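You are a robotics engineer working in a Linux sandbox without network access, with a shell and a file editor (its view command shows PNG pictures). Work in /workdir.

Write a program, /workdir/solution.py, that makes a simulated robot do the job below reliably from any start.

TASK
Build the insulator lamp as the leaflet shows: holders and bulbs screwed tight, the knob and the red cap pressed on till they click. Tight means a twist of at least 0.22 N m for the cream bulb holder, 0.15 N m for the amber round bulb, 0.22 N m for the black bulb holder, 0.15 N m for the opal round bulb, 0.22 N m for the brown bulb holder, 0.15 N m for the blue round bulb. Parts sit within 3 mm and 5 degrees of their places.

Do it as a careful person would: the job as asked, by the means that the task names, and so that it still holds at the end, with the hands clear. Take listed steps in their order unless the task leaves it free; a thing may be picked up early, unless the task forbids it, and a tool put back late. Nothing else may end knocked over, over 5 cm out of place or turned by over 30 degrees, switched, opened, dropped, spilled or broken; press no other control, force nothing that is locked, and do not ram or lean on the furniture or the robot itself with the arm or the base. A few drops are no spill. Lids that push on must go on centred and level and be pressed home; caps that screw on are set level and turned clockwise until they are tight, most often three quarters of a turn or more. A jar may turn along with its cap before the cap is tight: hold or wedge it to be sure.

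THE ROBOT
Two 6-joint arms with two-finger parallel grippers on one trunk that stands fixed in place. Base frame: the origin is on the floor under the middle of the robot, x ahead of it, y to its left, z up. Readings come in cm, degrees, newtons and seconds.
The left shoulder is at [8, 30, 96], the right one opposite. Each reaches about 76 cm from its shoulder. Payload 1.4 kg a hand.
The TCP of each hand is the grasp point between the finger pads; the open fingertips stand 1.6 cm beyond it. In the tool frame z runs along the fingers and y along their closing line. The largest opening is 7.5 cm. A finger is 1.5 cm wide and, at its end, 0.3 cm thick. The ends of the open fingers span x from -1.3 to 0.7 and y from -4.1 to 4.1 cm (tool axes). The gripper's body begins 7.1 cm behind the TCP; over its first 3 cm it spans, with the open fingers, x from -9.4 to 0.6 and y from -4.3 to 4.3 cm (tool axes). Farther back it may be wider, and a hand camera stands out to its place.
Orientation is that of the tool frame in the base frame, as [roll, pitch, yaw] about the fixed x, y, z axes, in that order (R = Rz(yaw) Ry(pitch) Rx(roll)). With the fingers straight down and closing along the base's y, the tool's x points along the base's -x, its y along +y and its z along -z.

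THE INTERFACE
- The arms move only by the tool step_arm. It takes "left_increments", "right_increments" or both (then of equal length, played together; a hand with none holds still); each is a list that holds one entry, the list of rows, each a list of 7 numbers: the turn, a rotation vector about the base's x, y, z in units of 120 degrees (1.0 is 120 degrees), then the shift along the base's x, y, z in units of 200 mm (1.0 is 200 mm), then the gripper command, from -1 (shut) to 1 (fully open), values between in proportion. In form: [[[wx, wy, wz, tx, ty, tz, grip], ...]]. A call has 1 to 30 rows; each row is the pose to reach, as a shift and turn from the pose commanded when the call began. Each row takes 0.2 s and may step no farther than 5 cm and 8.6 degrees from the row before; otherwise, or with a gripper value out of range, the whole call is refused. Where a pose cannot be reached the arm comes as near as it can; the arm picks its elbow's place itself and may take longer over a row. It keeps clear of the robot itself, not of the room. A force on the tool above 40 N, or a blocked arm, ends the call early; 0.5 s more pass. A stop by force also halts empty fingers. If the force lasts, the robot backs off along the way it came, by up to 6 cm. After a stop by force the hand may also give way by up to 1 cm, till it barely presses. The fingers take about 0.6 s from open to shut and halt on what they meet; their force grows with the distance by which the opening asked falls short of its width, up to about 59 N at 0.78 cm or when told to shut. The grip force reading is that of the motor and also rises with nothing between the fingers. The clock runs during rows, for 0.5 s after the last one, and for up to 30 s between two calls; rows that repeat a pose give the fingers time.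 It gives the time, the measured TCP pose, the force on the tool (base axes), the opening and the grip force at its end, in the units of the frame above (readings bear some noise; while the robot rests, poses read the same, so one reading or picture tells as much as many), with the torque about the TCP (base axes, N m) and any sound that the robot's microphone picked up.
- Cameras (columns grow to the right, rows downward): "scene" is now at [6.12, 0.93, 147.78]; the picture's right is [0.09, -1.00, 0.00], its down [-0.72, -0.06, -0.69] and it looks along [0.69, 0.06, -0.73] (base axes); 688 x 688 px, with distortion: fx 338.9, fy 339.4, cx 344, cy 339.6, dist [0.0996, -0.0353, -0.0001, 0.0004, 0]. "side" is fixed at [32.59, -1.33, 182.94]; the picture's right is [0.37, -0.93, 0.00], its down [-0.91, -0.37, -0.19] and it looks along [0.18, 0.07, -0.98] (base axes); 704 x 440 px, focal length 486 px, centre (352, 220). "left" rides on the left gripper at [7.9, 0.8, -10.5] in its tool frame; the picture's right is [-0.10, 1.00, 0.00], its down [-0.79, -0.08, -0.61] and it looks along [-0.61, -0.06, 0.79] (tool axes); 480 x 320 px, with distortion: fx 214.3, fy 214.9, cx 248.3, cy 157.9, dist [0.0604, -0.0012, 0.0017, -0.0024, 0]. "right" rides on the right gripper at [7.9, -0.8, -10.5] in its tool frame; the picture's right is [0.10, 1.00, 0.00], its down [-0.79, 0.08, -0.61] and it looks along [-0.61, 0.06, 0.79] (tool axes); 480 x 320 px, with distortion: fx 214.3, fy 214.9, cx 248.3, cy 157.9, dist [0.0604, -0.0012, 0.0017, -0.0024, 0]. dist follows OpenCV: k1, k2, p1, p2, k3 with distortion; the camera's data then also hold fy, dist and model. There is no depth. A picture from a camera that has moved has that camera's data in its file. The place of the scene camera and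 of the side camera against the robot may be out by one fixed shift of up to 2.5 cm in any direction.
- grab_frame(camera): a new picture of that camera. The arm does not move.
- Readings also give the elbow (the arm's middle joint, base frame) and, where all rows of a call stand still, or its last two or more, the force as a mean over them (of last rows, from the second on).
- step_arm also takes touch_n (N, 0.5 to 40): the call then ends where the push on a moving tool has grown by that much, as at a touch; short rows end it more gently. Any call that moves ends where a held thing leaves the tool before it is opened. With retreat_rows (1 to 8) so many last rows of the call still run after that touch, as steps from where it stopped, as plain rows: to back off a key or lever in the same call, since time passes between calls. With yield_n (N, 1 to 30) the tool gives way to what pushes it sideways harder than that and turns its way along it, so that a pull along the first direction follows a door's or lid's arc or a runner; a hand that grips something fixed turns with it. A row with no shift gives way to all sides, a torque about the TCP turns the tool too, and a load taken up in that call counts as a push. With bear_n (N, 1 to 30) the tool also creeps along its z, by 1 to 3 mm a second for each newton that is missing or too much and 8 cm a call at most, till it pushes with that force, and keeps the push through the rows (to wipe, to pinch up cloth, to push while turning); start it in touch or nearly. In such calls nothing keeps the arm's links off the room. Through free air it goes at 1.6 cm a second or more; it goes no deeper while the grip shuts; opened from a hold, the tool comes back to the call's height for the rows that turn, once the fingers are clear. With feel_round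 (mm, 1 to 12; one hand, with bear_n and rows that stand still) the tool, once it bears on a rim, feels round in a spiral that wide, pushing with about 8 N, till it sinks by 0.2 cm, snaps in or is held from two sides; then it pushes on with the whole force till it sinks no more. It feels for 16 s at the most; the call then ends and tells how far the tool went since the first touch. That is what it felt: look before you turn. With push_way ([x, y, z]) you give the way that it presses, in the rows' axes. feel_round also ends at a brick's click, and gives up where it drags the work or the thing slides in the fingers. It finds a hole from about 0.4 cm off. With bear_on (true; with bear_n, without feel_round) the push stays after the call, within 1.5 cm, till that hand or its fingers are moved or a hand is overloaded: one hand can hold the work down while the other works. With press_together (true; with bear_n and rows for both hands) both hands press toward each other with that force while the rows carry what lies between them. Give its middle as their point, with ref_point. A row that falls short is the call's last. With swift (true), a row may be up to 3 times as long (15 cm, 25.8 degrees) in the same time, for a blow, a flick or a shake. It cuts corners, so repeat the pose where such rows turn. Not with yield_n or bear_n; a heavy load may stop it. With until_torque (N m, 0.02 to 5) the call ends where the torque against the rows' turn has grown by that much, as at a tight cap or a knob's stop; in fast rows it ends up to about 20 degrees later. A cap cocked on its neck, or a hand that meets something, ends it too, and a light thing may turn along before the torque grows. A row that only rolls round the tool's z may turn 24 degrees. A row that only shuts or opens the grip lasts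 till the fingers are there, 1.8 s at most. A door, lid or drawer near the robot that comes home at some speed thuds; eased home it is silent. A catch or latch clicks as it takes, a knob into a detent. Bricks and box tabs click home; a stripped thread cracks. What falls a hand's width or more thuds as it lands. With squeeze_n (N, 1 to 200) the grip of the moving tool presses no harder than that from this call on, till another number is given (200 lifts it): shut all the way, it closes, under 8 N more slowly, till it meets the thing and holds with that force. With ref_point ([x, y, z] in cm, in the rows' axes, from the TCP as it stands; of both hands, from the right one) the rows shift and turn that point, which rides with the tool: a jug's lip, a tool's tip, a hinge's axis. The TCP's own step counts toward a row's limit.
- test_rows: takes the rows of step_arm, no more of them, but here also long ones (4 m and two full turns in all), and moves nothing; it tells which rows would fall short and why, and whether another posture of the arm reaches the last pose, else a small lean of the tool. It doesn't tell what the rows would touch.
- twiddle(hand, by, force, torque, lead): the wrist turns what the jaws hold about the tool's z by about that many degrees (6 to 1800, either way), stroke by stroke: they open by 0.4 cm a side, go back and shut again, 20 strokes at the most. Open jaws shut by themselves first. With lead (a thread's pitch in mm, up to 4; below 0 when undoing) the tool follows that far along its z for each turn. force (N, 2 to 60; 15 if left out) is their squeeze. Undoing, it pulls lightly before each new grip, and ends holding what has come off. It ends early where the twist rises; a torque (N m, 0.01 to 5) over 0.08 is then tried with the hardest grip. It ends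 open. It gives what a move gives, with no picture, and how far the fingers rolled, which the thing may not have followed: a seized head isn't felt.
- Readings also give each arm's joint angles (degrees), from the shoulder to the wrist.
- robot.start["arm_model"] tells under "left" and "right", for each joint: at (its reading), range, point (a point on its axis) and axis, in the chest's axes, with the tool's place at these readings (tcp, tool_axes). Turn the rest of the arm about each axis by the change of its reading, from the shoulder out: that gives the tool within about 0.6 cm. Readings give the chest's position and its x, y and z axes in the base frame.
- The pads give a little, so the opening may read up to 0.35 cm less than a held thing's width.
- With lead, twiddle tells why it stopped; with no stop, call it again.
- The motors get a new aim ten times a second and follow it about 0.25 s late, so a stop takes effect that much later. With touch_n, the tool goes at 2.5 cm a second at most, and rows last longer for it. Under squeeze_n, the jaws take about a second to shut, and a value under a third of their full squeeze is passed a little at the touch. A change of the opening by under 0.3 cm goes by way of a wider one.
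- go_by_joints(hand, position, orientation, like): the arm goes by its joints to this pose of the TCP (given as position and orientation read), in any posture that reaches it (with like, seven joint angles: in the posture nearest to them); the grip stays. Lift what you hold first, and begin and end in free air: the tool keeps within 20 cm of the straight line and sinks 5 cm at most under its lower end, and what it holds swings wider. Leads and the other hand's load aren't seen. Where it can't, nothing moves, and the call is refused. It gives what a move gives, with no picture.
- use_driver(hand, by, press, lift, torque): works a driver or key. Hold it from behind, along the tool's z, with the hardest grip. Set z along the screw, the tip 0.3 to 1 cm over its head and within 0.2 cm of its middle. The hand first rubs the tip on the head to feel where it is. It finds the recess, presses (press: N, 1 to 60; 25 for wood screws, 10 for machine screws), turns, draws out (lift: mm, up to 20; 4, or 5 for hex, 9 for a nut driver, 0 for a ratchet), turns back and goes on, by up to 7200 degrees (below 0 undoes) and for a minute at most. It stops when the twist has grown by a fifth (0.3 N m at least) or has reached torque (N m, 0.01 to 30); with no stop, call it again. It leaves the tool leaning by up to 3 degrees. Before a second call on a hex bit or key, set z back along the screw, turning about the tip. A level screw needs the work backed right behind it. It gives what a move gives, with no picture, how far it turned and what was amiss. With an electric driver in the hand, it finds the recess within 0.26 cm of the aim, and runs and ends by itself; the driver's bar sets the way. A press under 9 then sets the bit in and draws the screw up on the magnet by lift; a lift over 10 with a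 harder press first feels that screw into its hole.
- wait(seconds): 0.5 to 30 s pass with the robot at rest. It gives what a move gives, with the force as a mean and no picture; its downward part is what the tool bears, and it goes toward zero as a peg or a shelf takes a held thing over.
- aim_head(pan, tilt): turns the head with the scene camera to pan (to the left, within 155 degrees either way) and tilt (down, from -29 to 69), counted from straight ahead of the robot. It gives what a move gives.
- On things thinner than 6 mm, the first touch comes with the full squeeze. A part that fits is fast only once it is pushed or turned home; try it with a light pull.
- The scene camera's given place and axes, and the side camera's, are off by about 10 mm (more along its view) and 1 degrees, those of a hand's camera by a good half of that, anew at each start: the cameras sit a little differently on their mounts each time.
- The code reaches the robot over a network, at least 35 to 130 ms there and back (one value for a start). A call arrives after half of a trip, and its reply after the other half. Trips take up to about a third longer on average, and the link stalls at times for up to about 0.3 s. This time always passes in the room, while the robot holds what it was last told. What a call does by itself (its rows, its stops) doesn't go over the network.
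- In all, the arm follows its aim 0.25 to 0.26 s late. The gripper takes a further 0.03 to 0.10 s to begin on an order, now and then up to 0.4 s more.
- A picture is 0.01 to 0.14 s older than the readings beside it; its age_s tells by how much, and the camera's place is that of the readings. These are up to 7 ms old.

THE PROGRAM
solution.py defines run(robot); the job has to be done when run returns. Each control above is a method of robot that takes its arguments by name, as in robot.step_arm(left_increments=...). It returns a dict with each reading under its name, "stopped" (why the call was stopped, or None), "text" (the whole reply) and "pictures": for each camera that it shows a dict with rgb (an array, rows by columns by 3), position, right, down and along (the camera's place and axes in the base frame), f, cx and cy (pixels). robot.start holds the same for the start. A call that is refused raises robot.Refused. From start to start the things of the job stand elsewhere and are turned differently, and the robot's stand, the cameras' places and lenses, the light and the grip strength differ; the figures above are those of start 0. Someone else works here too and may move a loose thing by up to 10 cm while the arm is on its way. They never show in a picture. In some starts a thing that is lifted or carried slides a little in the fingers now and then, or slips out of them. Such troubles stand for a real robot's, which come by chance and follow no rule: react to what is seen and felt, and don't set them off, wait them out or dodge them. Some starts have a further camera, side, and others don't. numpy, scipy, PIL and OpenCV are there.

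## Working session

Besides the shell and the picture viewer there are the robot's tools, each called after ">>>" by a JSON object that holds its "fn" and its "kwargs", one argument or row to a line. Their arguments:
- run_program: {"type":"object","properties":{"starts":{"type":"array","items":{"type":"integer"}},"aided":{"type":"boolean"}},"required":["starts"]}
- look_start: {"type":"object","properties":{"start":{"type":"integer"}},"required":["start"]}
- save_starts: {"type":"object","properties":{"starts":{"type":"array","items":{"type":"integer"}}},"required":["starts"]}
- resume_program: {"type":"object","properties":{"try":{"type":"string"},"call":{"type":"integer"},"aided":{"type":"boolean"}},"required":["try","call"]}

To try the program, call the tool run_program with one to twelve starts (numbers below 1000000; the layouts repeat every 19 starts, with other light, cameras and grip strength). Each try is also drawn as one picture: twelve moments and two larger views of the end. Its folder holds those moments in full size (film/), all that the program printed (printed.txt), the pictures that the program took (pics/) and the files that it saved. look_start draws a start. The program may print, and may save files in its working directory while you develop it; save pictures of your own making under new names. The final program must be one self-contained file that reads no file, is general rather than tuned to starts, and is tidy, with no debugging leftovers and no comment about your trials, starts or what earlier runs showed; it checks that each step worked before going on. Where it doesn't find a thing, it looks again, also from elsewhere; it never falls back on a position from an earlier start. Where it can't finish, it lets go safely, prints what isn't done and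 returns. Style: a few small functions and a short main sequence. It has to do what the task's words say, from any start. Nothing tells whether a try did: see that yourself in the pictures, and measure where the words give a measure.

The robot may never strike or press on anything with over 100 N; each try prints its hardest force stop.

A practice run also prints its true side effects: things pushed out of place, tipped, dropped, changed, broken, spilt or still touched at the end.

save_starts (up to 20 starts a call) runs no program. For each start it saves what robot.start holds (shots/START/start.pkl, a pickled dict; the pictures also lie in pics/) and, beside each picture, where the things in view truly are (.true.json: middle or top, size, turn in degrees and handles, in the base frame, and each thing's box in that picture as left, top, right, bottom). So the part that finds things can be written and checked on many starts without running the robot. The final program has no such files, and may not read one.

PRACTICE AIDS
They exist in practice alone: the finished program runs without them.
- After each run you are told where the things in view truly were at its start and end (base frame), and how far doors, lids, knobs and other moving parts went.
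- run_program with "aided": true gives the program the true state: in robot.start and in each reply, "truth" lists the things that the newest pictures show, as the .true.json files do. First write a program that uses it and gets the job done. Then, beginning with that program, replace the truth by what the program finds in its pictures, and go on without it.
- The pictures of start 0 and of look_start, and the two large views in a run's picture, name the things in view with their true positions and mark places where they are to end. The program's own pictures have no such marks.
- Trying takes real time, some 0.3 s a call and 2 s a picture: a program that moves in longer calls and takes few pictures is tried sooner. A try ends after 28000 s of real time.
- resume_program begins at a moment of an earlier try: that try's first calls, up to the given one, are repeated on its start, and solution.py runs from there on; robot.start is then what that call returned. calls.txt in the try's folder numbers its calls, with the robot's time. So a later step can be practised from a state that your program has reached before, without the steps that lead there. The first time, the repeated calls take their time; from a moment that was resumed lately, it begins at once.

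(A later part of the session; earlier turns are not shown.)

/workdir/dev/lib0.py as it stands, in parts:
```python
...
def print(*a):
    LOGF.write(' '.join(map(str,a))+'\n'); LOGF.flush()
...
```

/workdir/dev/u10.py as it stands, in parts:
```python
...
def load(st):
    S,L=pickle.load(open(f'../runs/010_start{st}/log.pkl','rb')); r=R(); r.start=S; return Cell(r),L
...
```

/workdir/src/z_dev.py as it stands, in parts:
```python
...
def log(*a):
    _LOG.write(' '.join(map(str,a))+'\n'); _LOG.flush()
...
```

```bash
cd /workdir && grep -A32 "OVER dimmer" runs/009_start17/dbg.txt | cut -c1-200; sed -n 8,75p runs/006_start17/dbg.txt | cut -c1-170
```

```text
OVER dimmer [47.92  7.79 79.1 ] cost 0.226927969104925 yaw -27.910556572810794
  held q 0.92 moved [-0.06  0.01  0.03] [ 0.12  0.19 -0.  ] centre [48.04  7.54 83.55] axis [-1.12  0.6 ] None base q 0.8
  held q 0.87 moved [-0.04  0.01  0.02] [ 0.13  0.4  -0.  ] centre [47.91  7.65 81.75] axis [ 0.18 -0.22] None base q 0.8
  held q 0.91 moved [-0.02  0.    0.01] [ 0.06  0.25 -0.  ] centre [47.88  7.78 80.89] axis [ 0.47 -0.51] None base q 0.79
err [-0.04 -0.01  0.89]
  held q 0.9 moved [-0.02  0.    0.  ] [ 0.03  0.35 -0.  ] centre [47.91  7.82 80.58] axis [ 0.53 -0.29] None base q 0.77
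err [-0.02  0.02  0.58]
  held q 0.87 moved [-0.01  0.    0.01] [ 0.03  0.11 -0.  ] centre [48.07  7.72 80.51] axis [-0.43  0.12] None base q 0.75
err [ 0.16 -0.08  0.51]
CHECKPOINT knob call 416 clock 457.8
     [ 0.25 -0.04  0.39] #417 t459 p[47.98  7.85 81.31] F[-0.5  0.6  2.6] T[0.01 0.04 0.04] w2.48 g54.5
     [ 0.31 -0.13  0.37] #418 t460 p[48.03  7.76 81.29] F[0.4 0.1 4.6] T[ 0.03  0.04 -0.01] w2.48 g54.0
     [ 0.38 -0.16  0.37] #419 t461 p[48.1   7.73 81.29] F[0.3 0.  4.2] T[ 0.03  0.04 -0.01] w2.48 g53.9
     [ 0.44 -0.18  0.35] #420 t462 p[48.15  7.73 81.27] F[-1.8  0.5  6.8] T[ 0.02  0.09 -0.03] w2.48 g53.7
     [ 0.49 -0.18  0.33] #421 t463 p[48.2   7.73 81.25] F[-1.3  2.1  7.5] T[ 0.04  0.1  -0.02] w2.48 g54.2
     [ 0.65 -0.4   0.33] #422 t464 p[48.34  7.51 81.24] F[-2.8  1.5  6.1] T[ 0.02  0.1  -0.03] w2.48 g53.5
     [ 0.81 -0.32  0.37] #423 t465 p[48.5   7.6  81.27] F[-1.9  0.1  8.5] T[0.07 0.14 0.  ] w2.48 g53.8
     [ 0.85 -0.33  0.31] #424 t466 p[48.54  7.59 81.21] F[-3.2  1.   8.6] T[0.07 0.11 0.03] w2.48 g53.7
     [ 0.89 -0.39  0.3 ] #425 t467 p[48.56  7.54 81.21] F[-2.3  1.1  9.3] T[0.11 0.16 0.  ] w2.48 g54.2
     [ 0.94 -0.42  0.28] #426 t468 p[48.61  7.51 81.19] F[-4.4  2.1 10.6] T[0.1  0.12 0.01] w2.48 g54.2
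     [ 1.19 -0.55 -0.8 ] #427 t470 p[48.86  7.37 80.11] F[-1.6  1.   4.9] T[0.03 0.11 0.  ] w2.48 g53.7
     [ 1.22 -0.59 -0.81] #428 t470 p[48.88  7.34 80.1 ] F[-2.   1.5  7.1] T[0.06 0.09 0.02] w2.48 g53.7
     [ 1.24 -0.59 -0.84] #429 t472 p[48.9   7.34 80.07] F[-1.2  0.6  7.6] T[0.06 0.12 0.04] w2.48 g54.3
     [ 1.35 -0.55 -0.82] #430 t473 p[49.    7.38 80.09] F[-1.4  0.7  9.9] T[0.03 0.17 0.03] w2.48 g53.5
  held q 0.75 moved [-0.01  0.    0.01] [-0.04 -0.24  0.  ] centre [49.31  7.17 79.39] axis [-3.53  1.9 ] None base q 0.71
seat 0.2965078488370265
     [ 1.47 -0.64 -0.61] #432 t474 p[49.12  7.29 80.28] F[-0.2 -0.3  5.1] T[ 0.05  0.06 -0.03] w2.48 g54.7
 open #433 t475 p[48.51  7.54 79.72] F[-1.4  0.7  3. ] T[0.03 0.01 0.04] w3.56 g0.3
 after [47.94  7.78 78.68] 0.4870446108130113 None
[-3.44 -4.92  4.68]
CHECKPOINT pressed call 435 clock 476.3
PICK amber round bulb [ 29.43 -25.93  74.  ] cost 0.012225656070156889 yaw -67.26916066998997 tilt 40
 pre [ 29.44 -25.94  74.  ] 0.7010878719592716 true [29.5, -25.7, 77.8] tilt 0 yaw -175.0 z [74.0, 81.6]
PICK brass cup [37.46 28.58 74.  ] cost 0.6196305787900307 yaw -2.5888077615473857 tilt 40
 pre [37.48 28.58 74.  ] 0.6770412202579866 true [37.5, 28.6, 74.6] tilt 0 yaw 172.0 z [74.0, 75.2]
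 at [-0.17 -0.06 -0.06]
 at [0.1  0.06 0.1 ] #17 t24 p[36.89 28.54 75.74] F[-0.5  0.   0.4] T[ 0.   -0.02 -0.01] w6.2 g0.2
 at [ 0.15 -0.06  0.08] 0.6488800716563848
 shut #19 t27 p[36.87 28.7  75.72] F[-1.1 -0.1 -0.1] T[ 0.02 -0.03  0.02] w4.48 g16.1
  held q 0.66 moved [ 0.06 -0.01 -0.01] [ 0.08 -0.68 -0.  ] centre [37.23 28.48 80.24] axis [-0.02 -0.04] true [37.3, 28.5, 80.2] tilt 1 yaw 172.0 z [79.5, 80.8] base q 0
 up #21 t28 p[36.57 28.52 81.38] F[ 1.   0.3 -1.7] T[ 0.   -0.06  0.01] w4.48 g16.2
OVER short rod [52.52 22.97 84.  ] cost 0.450482754296083 yaw -8.589576564285498
  held q 0.75 moved [ 0.03 -0.   -0.  ] [-0.1  -0.09  0.  ] centre [52.57 22.93 87.35] axis [-0.97 -0.01] true [52.5, 23.0, 87.3] tilt 0 yaw 166.0 z [86.7, 87.9] base q 0
  held q 0.78 moved [ 0.02 -0.   -0.  ] [-0.1  -0.01  0.  ] centre [52.86 22.86 86.48] axis [-0.84  0.26] true [52.8, 22.9, 86.4] tilt 0 yaw 166.0 z [85.8, 87.0] base q 0
CHECKPOINT cup call 25 clock 32.8
  held q 0.75 moved [ 0.02 -0.   -0.01] [ 0.   -0.13 -0.  ] centre [52.5  22.91 84.88] axis [-0.02  0.1 ] true [52.4, 22.9, 84.8] tilt 1 yaw 166.0 z [84.2, 85.5] base q 0
 try (0, 0) err [ 0.02 -0.07  0.28] #29 t36 p[51.79 23.03 86.04] F[-0.2 -0.2 -0.3] T[ 0.03  0.03 -0.03] w4.48 g16.3
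     [ 0.13 -0.14  0.01] #30 t37 p[51.89 22.95 85.76] F[ 1.7 -0.4  0.4] T[ 0.03  0.   -0.01] w4.48 g16.2
     [ 0.14 -0.07 -0.31] #31 t38 p[51.9  23.03 85.44] F[-0.7 -0.1  0.5] T[-0.01  0.04  0.  ] w4.48 g16.4
     [ 0.18 -0.21 -0.42] #32 t40 p[51.94 22.89 85.33] F[-3.6  1.7  2.2] T[ 0.01 -0.01 -0.03] w4.48 g15.3
     [ 0.22 -0.09 -0.56] #33 t41 p[51.97 23.02 85.19] F[-3.5  0.4  2. ] T[ 0.06 -0.01  0.02] w4.48 g16.0
  held q 0.27 moved [ 0. -0. -0.] [ 0.  0. -0.] centre [52.77 22.9  84.19] axis [-0.82  0.2 ] true [52.6, 22.9, 84.2] tilt 13 yaw 166.0 z [83.0, 85.3] base q 0.69
  held q 0.34 moved [ 0.  0. -0.] [-0. -0.  0.] centre [52.44 23.02 84.74] axis [0.3  0.02] true [52.3, 23.0, 84.7] tilt 14 yaw 166.0 z [83.6, 85.9] base q 0.71
 try (0.12, 0) err [-0.04  0.04  0.14] #39 t45 p[51.73 23.14 85.9 ] F[-1.9 -0.1 -0.8] T[ 0.03 -0.05  0.03] w4.48 g16.4
     [ 0.09 -0.06 -0.1 ] #40 t46 p[51.85 23.04 85.66] F[-0.7 -0.1 -0.3] T[ 0.   -0.01 -0.01] w4.48 g16.7
     [ 0.06 -0.08 -0.46] #41 t47 p[51.82 23.02 85.29] F[ 0.1 -0.1  1. ] T[-0.02  0.04 -0.05] w4.48 g16.1
     [ 0.09 -0.07 -0.84] #42 t48 p[51.85 23.03 84.92] F[-0.1 -0.1  0.8] T[0.02 0.03 0.02] w4.48 g16.0
     [ 0.04 -0.07 -1.21] #43 t49 p[51.81 23.03 84.54] F[-0.7 -0.4  1.2] T[-0.02  0.    0.01] w4.48 g16.9
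  held q 0.36 moved [ 0. -0. -0.] [0. 0. 0.] centre [52.59 22.94 83.45] axis [ 0.02 -0.  ] true [52.4, 23.0, 83.4] tilt 14 yaw 166.0 z [82.3, 84.6] base q 0.71
  held q 0.39 moved [ 0. -0.  0.] [ 0. -0. -0.] centre [52.56 23.09 85.12] axis [-0.3   0.02] true [52.4, 23.1, 85.1] tilt 13 yaw 166.0 z [84.0, 86.2] base q 0.72
 try (0, 0.12) err [0.09 0.1  0.52] #49 t53 p[51.83 23.2  86.27] F[-0.1 -0.2  0. ] T[-0.01  0.    0.05] w4.48 g16.3
     [ 0.04  0.07 -0.05] #50 t54 p[51.79 23.17 85.71] F[-0.4  0.   0.3] T[-0.03  0.05 -0.01] w4.48 g16.0
     [ 0.21  0.08 -0.27] #51 t56 p[51.95 23.18 85.47] F[-0.8  0.1  0.8] T[0.01 0.   0.01] w4.48 g15.9
     [ 0.35  0.01 -0.41] #52 t57 p[52.07 23.12 85.33] F[-1.8 -0.7  1.4] T[ 0.    0.04 -0.01] w4.48 g15.7
     [ 0.38  0.01 -0.46] #53 t58 p[52.1  23.12 85.28] F[-1.5 -0.6  1.4] T[0.02 0.   0.  ] w4.48 g16.7
  held q 0.33 moved [ 0. -0. -0.] [0. 0. 0.] centre [52.86 22.95 84.24] axis [-1.16  0.33] true [52.7, 23.0, 84.2] tilt 15 yaw 165.0 z [83.0, 85.4] base q 0.7
  held q 0.31 moved [ 0. -0. -0.] [ 0. -0.  0.] centre [52.36 23.07 85.3 ] axis [-0.44 -0.06] true [52.2, 23.1, 85.3] tilt 15 yaw 165.0 z [84.1, 86.4] base q 0.73
 try (-0.2, 0) err [-0.1   0.09  0.7 ] #59 t62 p[51.63 23.19 86.45] F[-0.7  0.7  0. ] T[ 0.    0.   -0.01] w4.48 g16.6
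     [-0.03  0.04  0.35] #60 t63 p[51.71 23.14 86.1 ] F[-2.1 -0.3 -0.1] T[-0.02  0.11 -0.02] w4.48 g16.0
     [ 0.02  0.04 -0.01] #61 t64 p[51.75 23.14 85.74] F[0.9 0.2 0.5] T[-0.03  0.04  0.02] w4.48 g16.0
     [ 0.18  0.04 -0.24] #62 t65 p[51.9  23.14 85.51] F[-0.1  0.   0.4] T[-0.06  0.    0.  ] w4.48 g16.0
     [ 0.31  0.03 -0.39] #63 t66 p[52.02 23.14 85.34] F[ 0.6 -0.5  1.8] T[ 0.01  0.03 -0.01] w4.48 g15.9
  held q 0.33 moved [ 0. -0. -0.] [ 0.  0. -0.] centre [52.82 22.99 84.29] axis [-1.35  0.04] true [52.6, 23.0, 84.3] tilt 14 yaw 165.0 z [83.1, 85.4] base q 0.7
  held q 0.32 moved [ 0. -0. -0.] [0. 0. 0.] centre [52.53 22.94 84.94] axis [-0.11 -0.29] true [52.4, 23.0, 84.9] tilt 15 yaw 165.0 z [83.7, 86.1] base q 0.73
 try (0, -0.2) err [ 0.07 -0.04  0.34] #69 t70 p[51.82 23.05 86.1 ] F[-0.2 -0.1  0.1] T[-0.01  0.04 -0.04] w4.48 g16.2
     [ 0.07 -0.07 -0.1 ] #70 t72 p[51.81 23.02 85.65] F[ 0.5 -0.2  0.1] T[ 0.   -0.01  0.01] w4.48 g15.9
     [ 0.11 -0.09 -0.48] #71 t73 p[51.85 23.   85.27] F[-0.8  0.1 -0.8] T[-0.02 -0.03  0.01] w4.48 g15.5
     [ 0.11 -0.11 -0.83] #72 t74 p[51.86 22.98 84.93] F[-0.8  1.1 -1.3] T[-0.02  0.01 -0.06] w4.48 g16.6
     [ 0.14  0.05 -1.11] #73 t76 p[51.88 23.14 84.65] F[0.3 0.8 0.7] T[0.07 0.03 0.01] w4.48 g16.1
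  held q 0.36 moved [ 0. -0. -0.] [ 0.  0. -0.] centre [52.59 22.92 83.55] axis [-0.21 -0.19] true [52.4, 22.9, 83.5] tilt 15 yaw 165.0 z [82.3, 84.7] base q 0.7
  held q 0.33 moved [-0.  0.  0.] [-0. -0.  0.] centre [52.66 22.87 84.75] axis [0.34 0.27] true [52.5, 22.9, 84.7] tilt 16 yaw 165.0 z [83.5, 85.9] base q 0.72
 try (0.3, 0) err [ 0.2  -0.12  0.15] #79 t80 p[51.95 22.99 85.91] F[-2.5  0.8 -1. ] T[0.   0.   0.01] w4.48 g16.0
     [ 0.22 -0.26 -0.24] #80 t82 p[51.97 22.85 85.52] F[ 2.4  0.4 -1. ] T[-0.04  0.06 -0.01] w4.48 g16.2
     [ 0.3  -0.07 -0.46] #81 t83 p[52.05 23.04 85.3 ] F[-0.4 -0.1 -0.2] T[ 0.01 -0.02  0.01] w4.48 g15.9
     [ 0.3  -0.13 -0.57] #82 t84 p[52.04 22.98 85.19] F[-1.5  0.4  1.3] T[-0.01  0.03 -0.02] w4.48 g16.2
     [ 0.35 -0.14 -0.72] #83 t85 p[52.08 22.98 85.03] F[ 0.1 -0.4  3.1] T[0.02 0.02 0.05] w4.44 g15.0
  held q 0.45 moved [0.02 0.01 0.24] [ 0.06 -1.75 -0.  ] centre [52.84 22.87 84.16] axis [-2.11  0.41] true [52.6, 22.9, 83.9] tilt 35 yaw 162.0 z [82.0, 85.7] base q 0.7
  held q 0.47 moved [-0.02  0.    0.02] [ 0.09  0.01 -0.  ] centre [52.62 22.92 85.27] axis [-0.48 -0.09] true [52.4, 23.0, 84.9] tilt 36 yaw 162.0 z [83.0, 86.8] base q 
 try (0, 0) err [ 0.17 -0.07  0.67] #89 t90 p[51.94 23.02 86.17] F[ 0.1 -0.2  0.6] T[-0.02  0.    0.  ] w4.44 g16.5
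     [ 0.37 -0.07  0.22] #90 t91 p[52.13 23.02 85.72] F[1.1 0.2 0.3] T[ 0.    0.04 -0.01] w4.44 g16.0
     [ 0.38 -0.08 -0.15] #91 t92 p[52.15 23.01 85.35] F[0.5 0.  0.1] T[0.01 0.02 0.  ] w4.44 g16.7
     [ 0.38 -0.02 -0.46] #92 t93 p[52.15 23.07 85.05] F[-0.6  0.2  1.8] T[ 0.01  0.01 -0.01] w4.44 g16.4
     [ 0.38 -0.12 -0.46] #93 t94 p[52.14 22.97 85.04] F[ 0.4 -0.7  4.2] T[ 0.02  0.05 -0.03] w4.44 g16.5
  held q 0.47 moved [-0.02 -0.    0.02] [ 0.08 -0.4   0.  ] centre [52.81 22.91 84.21] axis [-1.4  0.1] true [52.7, 22.9, 83.9] tilt 36 yaw 161.0 z [81.9, 85.8] base q 0.
 low [ 1.37 -0.18 -2.22] #95 t96 p[53.09 22.91 83.24] F[-5.6  1.1 11.1] T[-0.01  0.05 -0.02] w4.44 g17.8
   #96 > stopped in row 2 (left hand): the force on the tool changed by as much as was asked; the commanded pose now lies on the row's line, as far along as the tool got 
 touch 3.3208215807070047 #96 t98 p[53.51 22.76 82.92] F[ 2.4  0.3 -0.6] T[-0.05  0.08  0.01] w4.28 g15.8
 open #97 t98 p[53.28 22.93 82.85] F[ 0.4 -0.1 -0.7] T[-0.03  0.   -0.04] w5.6 g0.1
 after [52.45 22.99 78.15] 0.08827202235504292 true [52.8, 22.9, 83.9] tilt 44 yaw 148.0 z [81.4, 86.3]
PICK brown insulator [37.76 43.33 74.  ] cost 0.3797142196371635 yaw 22.77518740836143 tilt 40
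 pre [37.78 43.35 74.  ] 0.7906788518573521 true [37.7, 43.2, 75.8] tilt 0 yaw 106.0 z [74.0, 77.6]
```

```bash
cd /workdir && grep -h "> stopped" runs/00[789]_start17/dbg.txt | cut -c1-330 | sort | uniq | head -5; python - <<'E'
import pickle
S=pickle.load(open('shots/0/start.pkl','rb')); print(S.keys())
S,L=pickle.load(open('runs/010_start19/log.pkl','rb')); print(L[0]['r'].keys()); print(L[0]['r']['text'][:1500])
E
grep -A22 "PICK amber" runs/009_start17/dbg.txt | cut -c1-200 | tail -19; grep -A8 "^first" runs/009_start17/dbg.txt | cut -c1-260
```

```text
   #204 > stopped in row 4 (left hand): the force on the tool changed by as much as was asked; the commanded pose now lies on the row's line, as far along as the tool got | stopped in row 4 (left hand): the force on the tool changed by as much as was asked; the commanded pose now lies on the row's line, as far along as the tool 
   #352 > stopped in row 4 (left hand): the torque grew by the amount asked; the commanded pose is now the measured one | stopped in row 4 (left hand): the torque grew by the amount asked; the commanded pose is now the measured one
   #500 > stopped in row 19 (left hand): the torque grew by the amount asked; the commanded pose is now the measured one | stopped in row 19 (left hand): the torque grew by the amount asked; the commanded pose is now the measured one
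dict_keys(['stopped', 'text', 'clock', 'left_position', 'left_orientation', 'left_force', 'left_wrist_torque', 'left_width', 'left_gripper_force', 'left_joint angles', 'left_elbow', 'right_position', 'right_orientation', 'right_force', 'right_wrist_torque', 'right_width', 'right_gripper_force', 'right_joint angles', 'right_elbow', 'chest position', 'chest axes', 'head pan, tilt', 'pictures', 'arm_model'])
dict_keys(['stopped', 'text', 'clock', 'left_position', 'left_orientation', 'left_force', 'left_wrist_torque', 'left_width', 'left_gripper_force', 'left_joint angles', 'left_elbow', 'right_position', 'right_orientation', 'right_force', 'right_wrist_torque', 'right_width', 'right_gripper_force', 'right_joint angles', 'right_elbow', 'chest position', 'chest axes', 'head pan, tilt', 'truth'])
clock: 6.5
left_position: [15.06, 52.23, 99.9]
left_orientation: [179.7, 0.8, -112.1]
left_force: [0.1, 0.1, -1.0]
left_wrist_torque: [0.03, 0.03, 0.01]
left_width: 7.5
left_gripper_force: 0.0
left_joint angles: [-67.6, 1.9, 0.0, 98.2, 79.0, 90.3, 0.2]
left_elbow: [7.11, 32.69, 122.39]
right_position: [14.9, -52.38, 99.78]
right_orientation: [-179.8, 0.6, 112.2]
right_force: [1.0, -0.2, -0.3]
right_wrist_torque: [0.0, -0.01, 0.03]
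right_width: 7.5
right_gripper_force: 0.0
right_joint angles: [-68.1, 2.3, 0.0, 98.2, 78.9, 90.2, -0.3]
right_elbow: [7.1, -32.8, 122.4]
chest position: [0.0, -0.0, 95.98]
chest axes: [[1.0, 0.0, 0.0], [0.0, 1.0, 0.0], [0.0, 0.0, 1.0]]
head pan, tilt: [-0.1, 55.9]
 at [0.11 0.06 0.13] 0.6677334578669909
 shut #441 t484 p[ 29.28 -25.62  79.16] F[-1.4  2.6  0.9] T[-0.03  0.    0.  ] w4.4 g26.3
  held q 0.78 moved [ 0.15  0.06 -0.01] [ 0.92 -0.78  0.  ] centre [ 29.25 -25.61  82.82] axis [-0.79 -0.89] true [29.3, -25.5, 82.7] tilt 2 yaw -175.0 z [78.8, 86.6] base q None
 up #443 t486 p[ 29.08 -25.23  84.2 ] F[-1.6  2.4 -0.7] T[-0.02 -0.02  0.01] w4.4 g26.5
  held q 0.65 moved [-0.02  0.01  0.03] [ 0.1   0.23 -0.  ] centre [52.68 22.74 94.93] axis [-1.1  -1.37] true [52.5, 22.6, 94.9] tilt 1 yaw -71.0 z [91.0, 98.8] base q None
  held q 0.75 moved [0.01 0.01 0.  ] [ 0.08  0.02 -0.  ] centre [52.44 23.24 92.83] axis [-0.09 -0.16] true [52.3, 23.1, 92.8] tilt 0 yaw -71.0 z [89.0, 96.6] base q None
err [0.02 0.21 1.04]
  held q 0.78 moved [-0.01  0.01 -0.  ] [ 0.06  0.01 -0.  ] centre [52.42 23.15 91.95] axis [0.42 0.07] true [52.3, 23.0, 91.9] tilt 1 yaw -71.0 z [88.1, 95.7] base q None
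err [-0.03  0.11  0.16]
CHECKPOINT bulb call 449 clock 493.7
     [-0.04  0.05 -0.18] #450 t495 p[52.07 22.84 92.95] F[-0.3 -0.6 -0.2] T[-0.01  0.   -0.04] w4.4 g26.4
     [-0.02  0.08 -0.44] #451 t496 p[52.1  22.88 92.69] F[-0.7  0.5  0. ] T[-0.02  0.    0.  ] w4.4 g26.0
     [ 0.   -0.09 -0.73] #452 t497 p[52.1  22.7  92.41] F[ 1.7 -1.   0.5] T[ 0.    0.05 -0.06] w4.4 g26.1
     [-0.03  0.05 -0.98] #453 t498 p[52.08 22.85 92.15] F[-0.1  0.1  0.5] T[0.02 0.   0.02] w4.4 g26.3
     [-0.02  0.01 -1.31] #454 t499 p[52.08 22.81 91.82] F[-0.6  0.5 -0.6] T[-0.01  0.02  0.01] w4.4 g26.3
     [ 0.    0.03 -1.51] #455 t500 p[52.09 22.83 91.62] F[-0.7 -0.7 -0.8] T[0.01 0.02 0.02] w4.4 g26.0
     [ 0.01  0.01 -1.99] #456 t501 p[52.12 22.8  91.15] F[ 1.2 -0.8  2.4] T[ 0.14  0.11 -0.03] w4.4 g26.1
     [ 0.03 -0.   -1.98] #457 t502 p[52.12 22.78 91.16] F[ 0.3 -0.4  3.9] T[ 0.19  0.19 -0.04] w4.4 g26.6
     [ 0.07  0.04 -2.01] #458 t503 p[52.15 22.81 91.13] F[-1.4  0.1  6. ] T[-0.02  0.06 -0.02] w4.4 g25.9
first #460 t508 p[52.3  23.45 90.93] F[-4.   0.1  1.2] T[-0.03  0.35  0.  ] w4.4 g26.3 true [52.4, 23.0, 89.8] tilt 0 yaw -179.0 z [86.0, 93.6] base ([51.3, 12.7, 81.5], -88.0)
  back [-0.    0.01 -0.3 ] [ 1.45 10.21 12.06] 0.7473180934434404 true [52.4, 23.0, 89.8] tilt 0 yaw -179.0 z [86.0, 93.6]
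  shut #466 t516 p[52.19 22.57 91.23] F[-1.1 -0.4  1.9] T[-0.08 -0.03 -0.02] w4.4 g21.0
0 yaw -64 #467 t522 p[52.28 23.55 91.1 ] F[ 3.   1.7 -0.4] T[-0.03  0.43  0.06] w4.4 g21.1 true [52.4, 23.0, 89.7] tilt 0 yaw 52.0 z [85.9, 93.5] base ([51.3, 12.7, 81.5], -88.0)
  back [ 0.02 -0.06 -0.08] [ 1.46 10.22 12.01] 0.7685026606257096 true [52.4, 23.0, 89.7] tilt 0 yaw 52.0 z [85.9, 93.5]
  shut #473 t530 p[52.26 22.69 91.32] F[-1.9  0.   0.2] T[-0.03  0.01  0.02] w4.4 g21.1
1 yaw -64 #474 t534 p[52.29 23.43 91.15] F[0.4 0.  0.2] T[-0.07  0.42  0.08] w4.4 g20.9 true [52.4, 23.0, 89.5] tilt 0 yaw -77.0 z [85.7, 93.3] base ([51.3, 12.7, 81.5], -88.0)
  back [ 0.03 -0.03 -0.14] [ 1.46 10.22 11.95] 0.7366641208562159 true [52.4, 23.0, 89.5] tilt 0 yaw -77.0 z [85.7, 93.3]
  shut #480 t543 p[52.17 22.58 91.4 ] F[0.3 0.3 0.1] T[0.02 0.04 0.01] w4.4 g20.8
```

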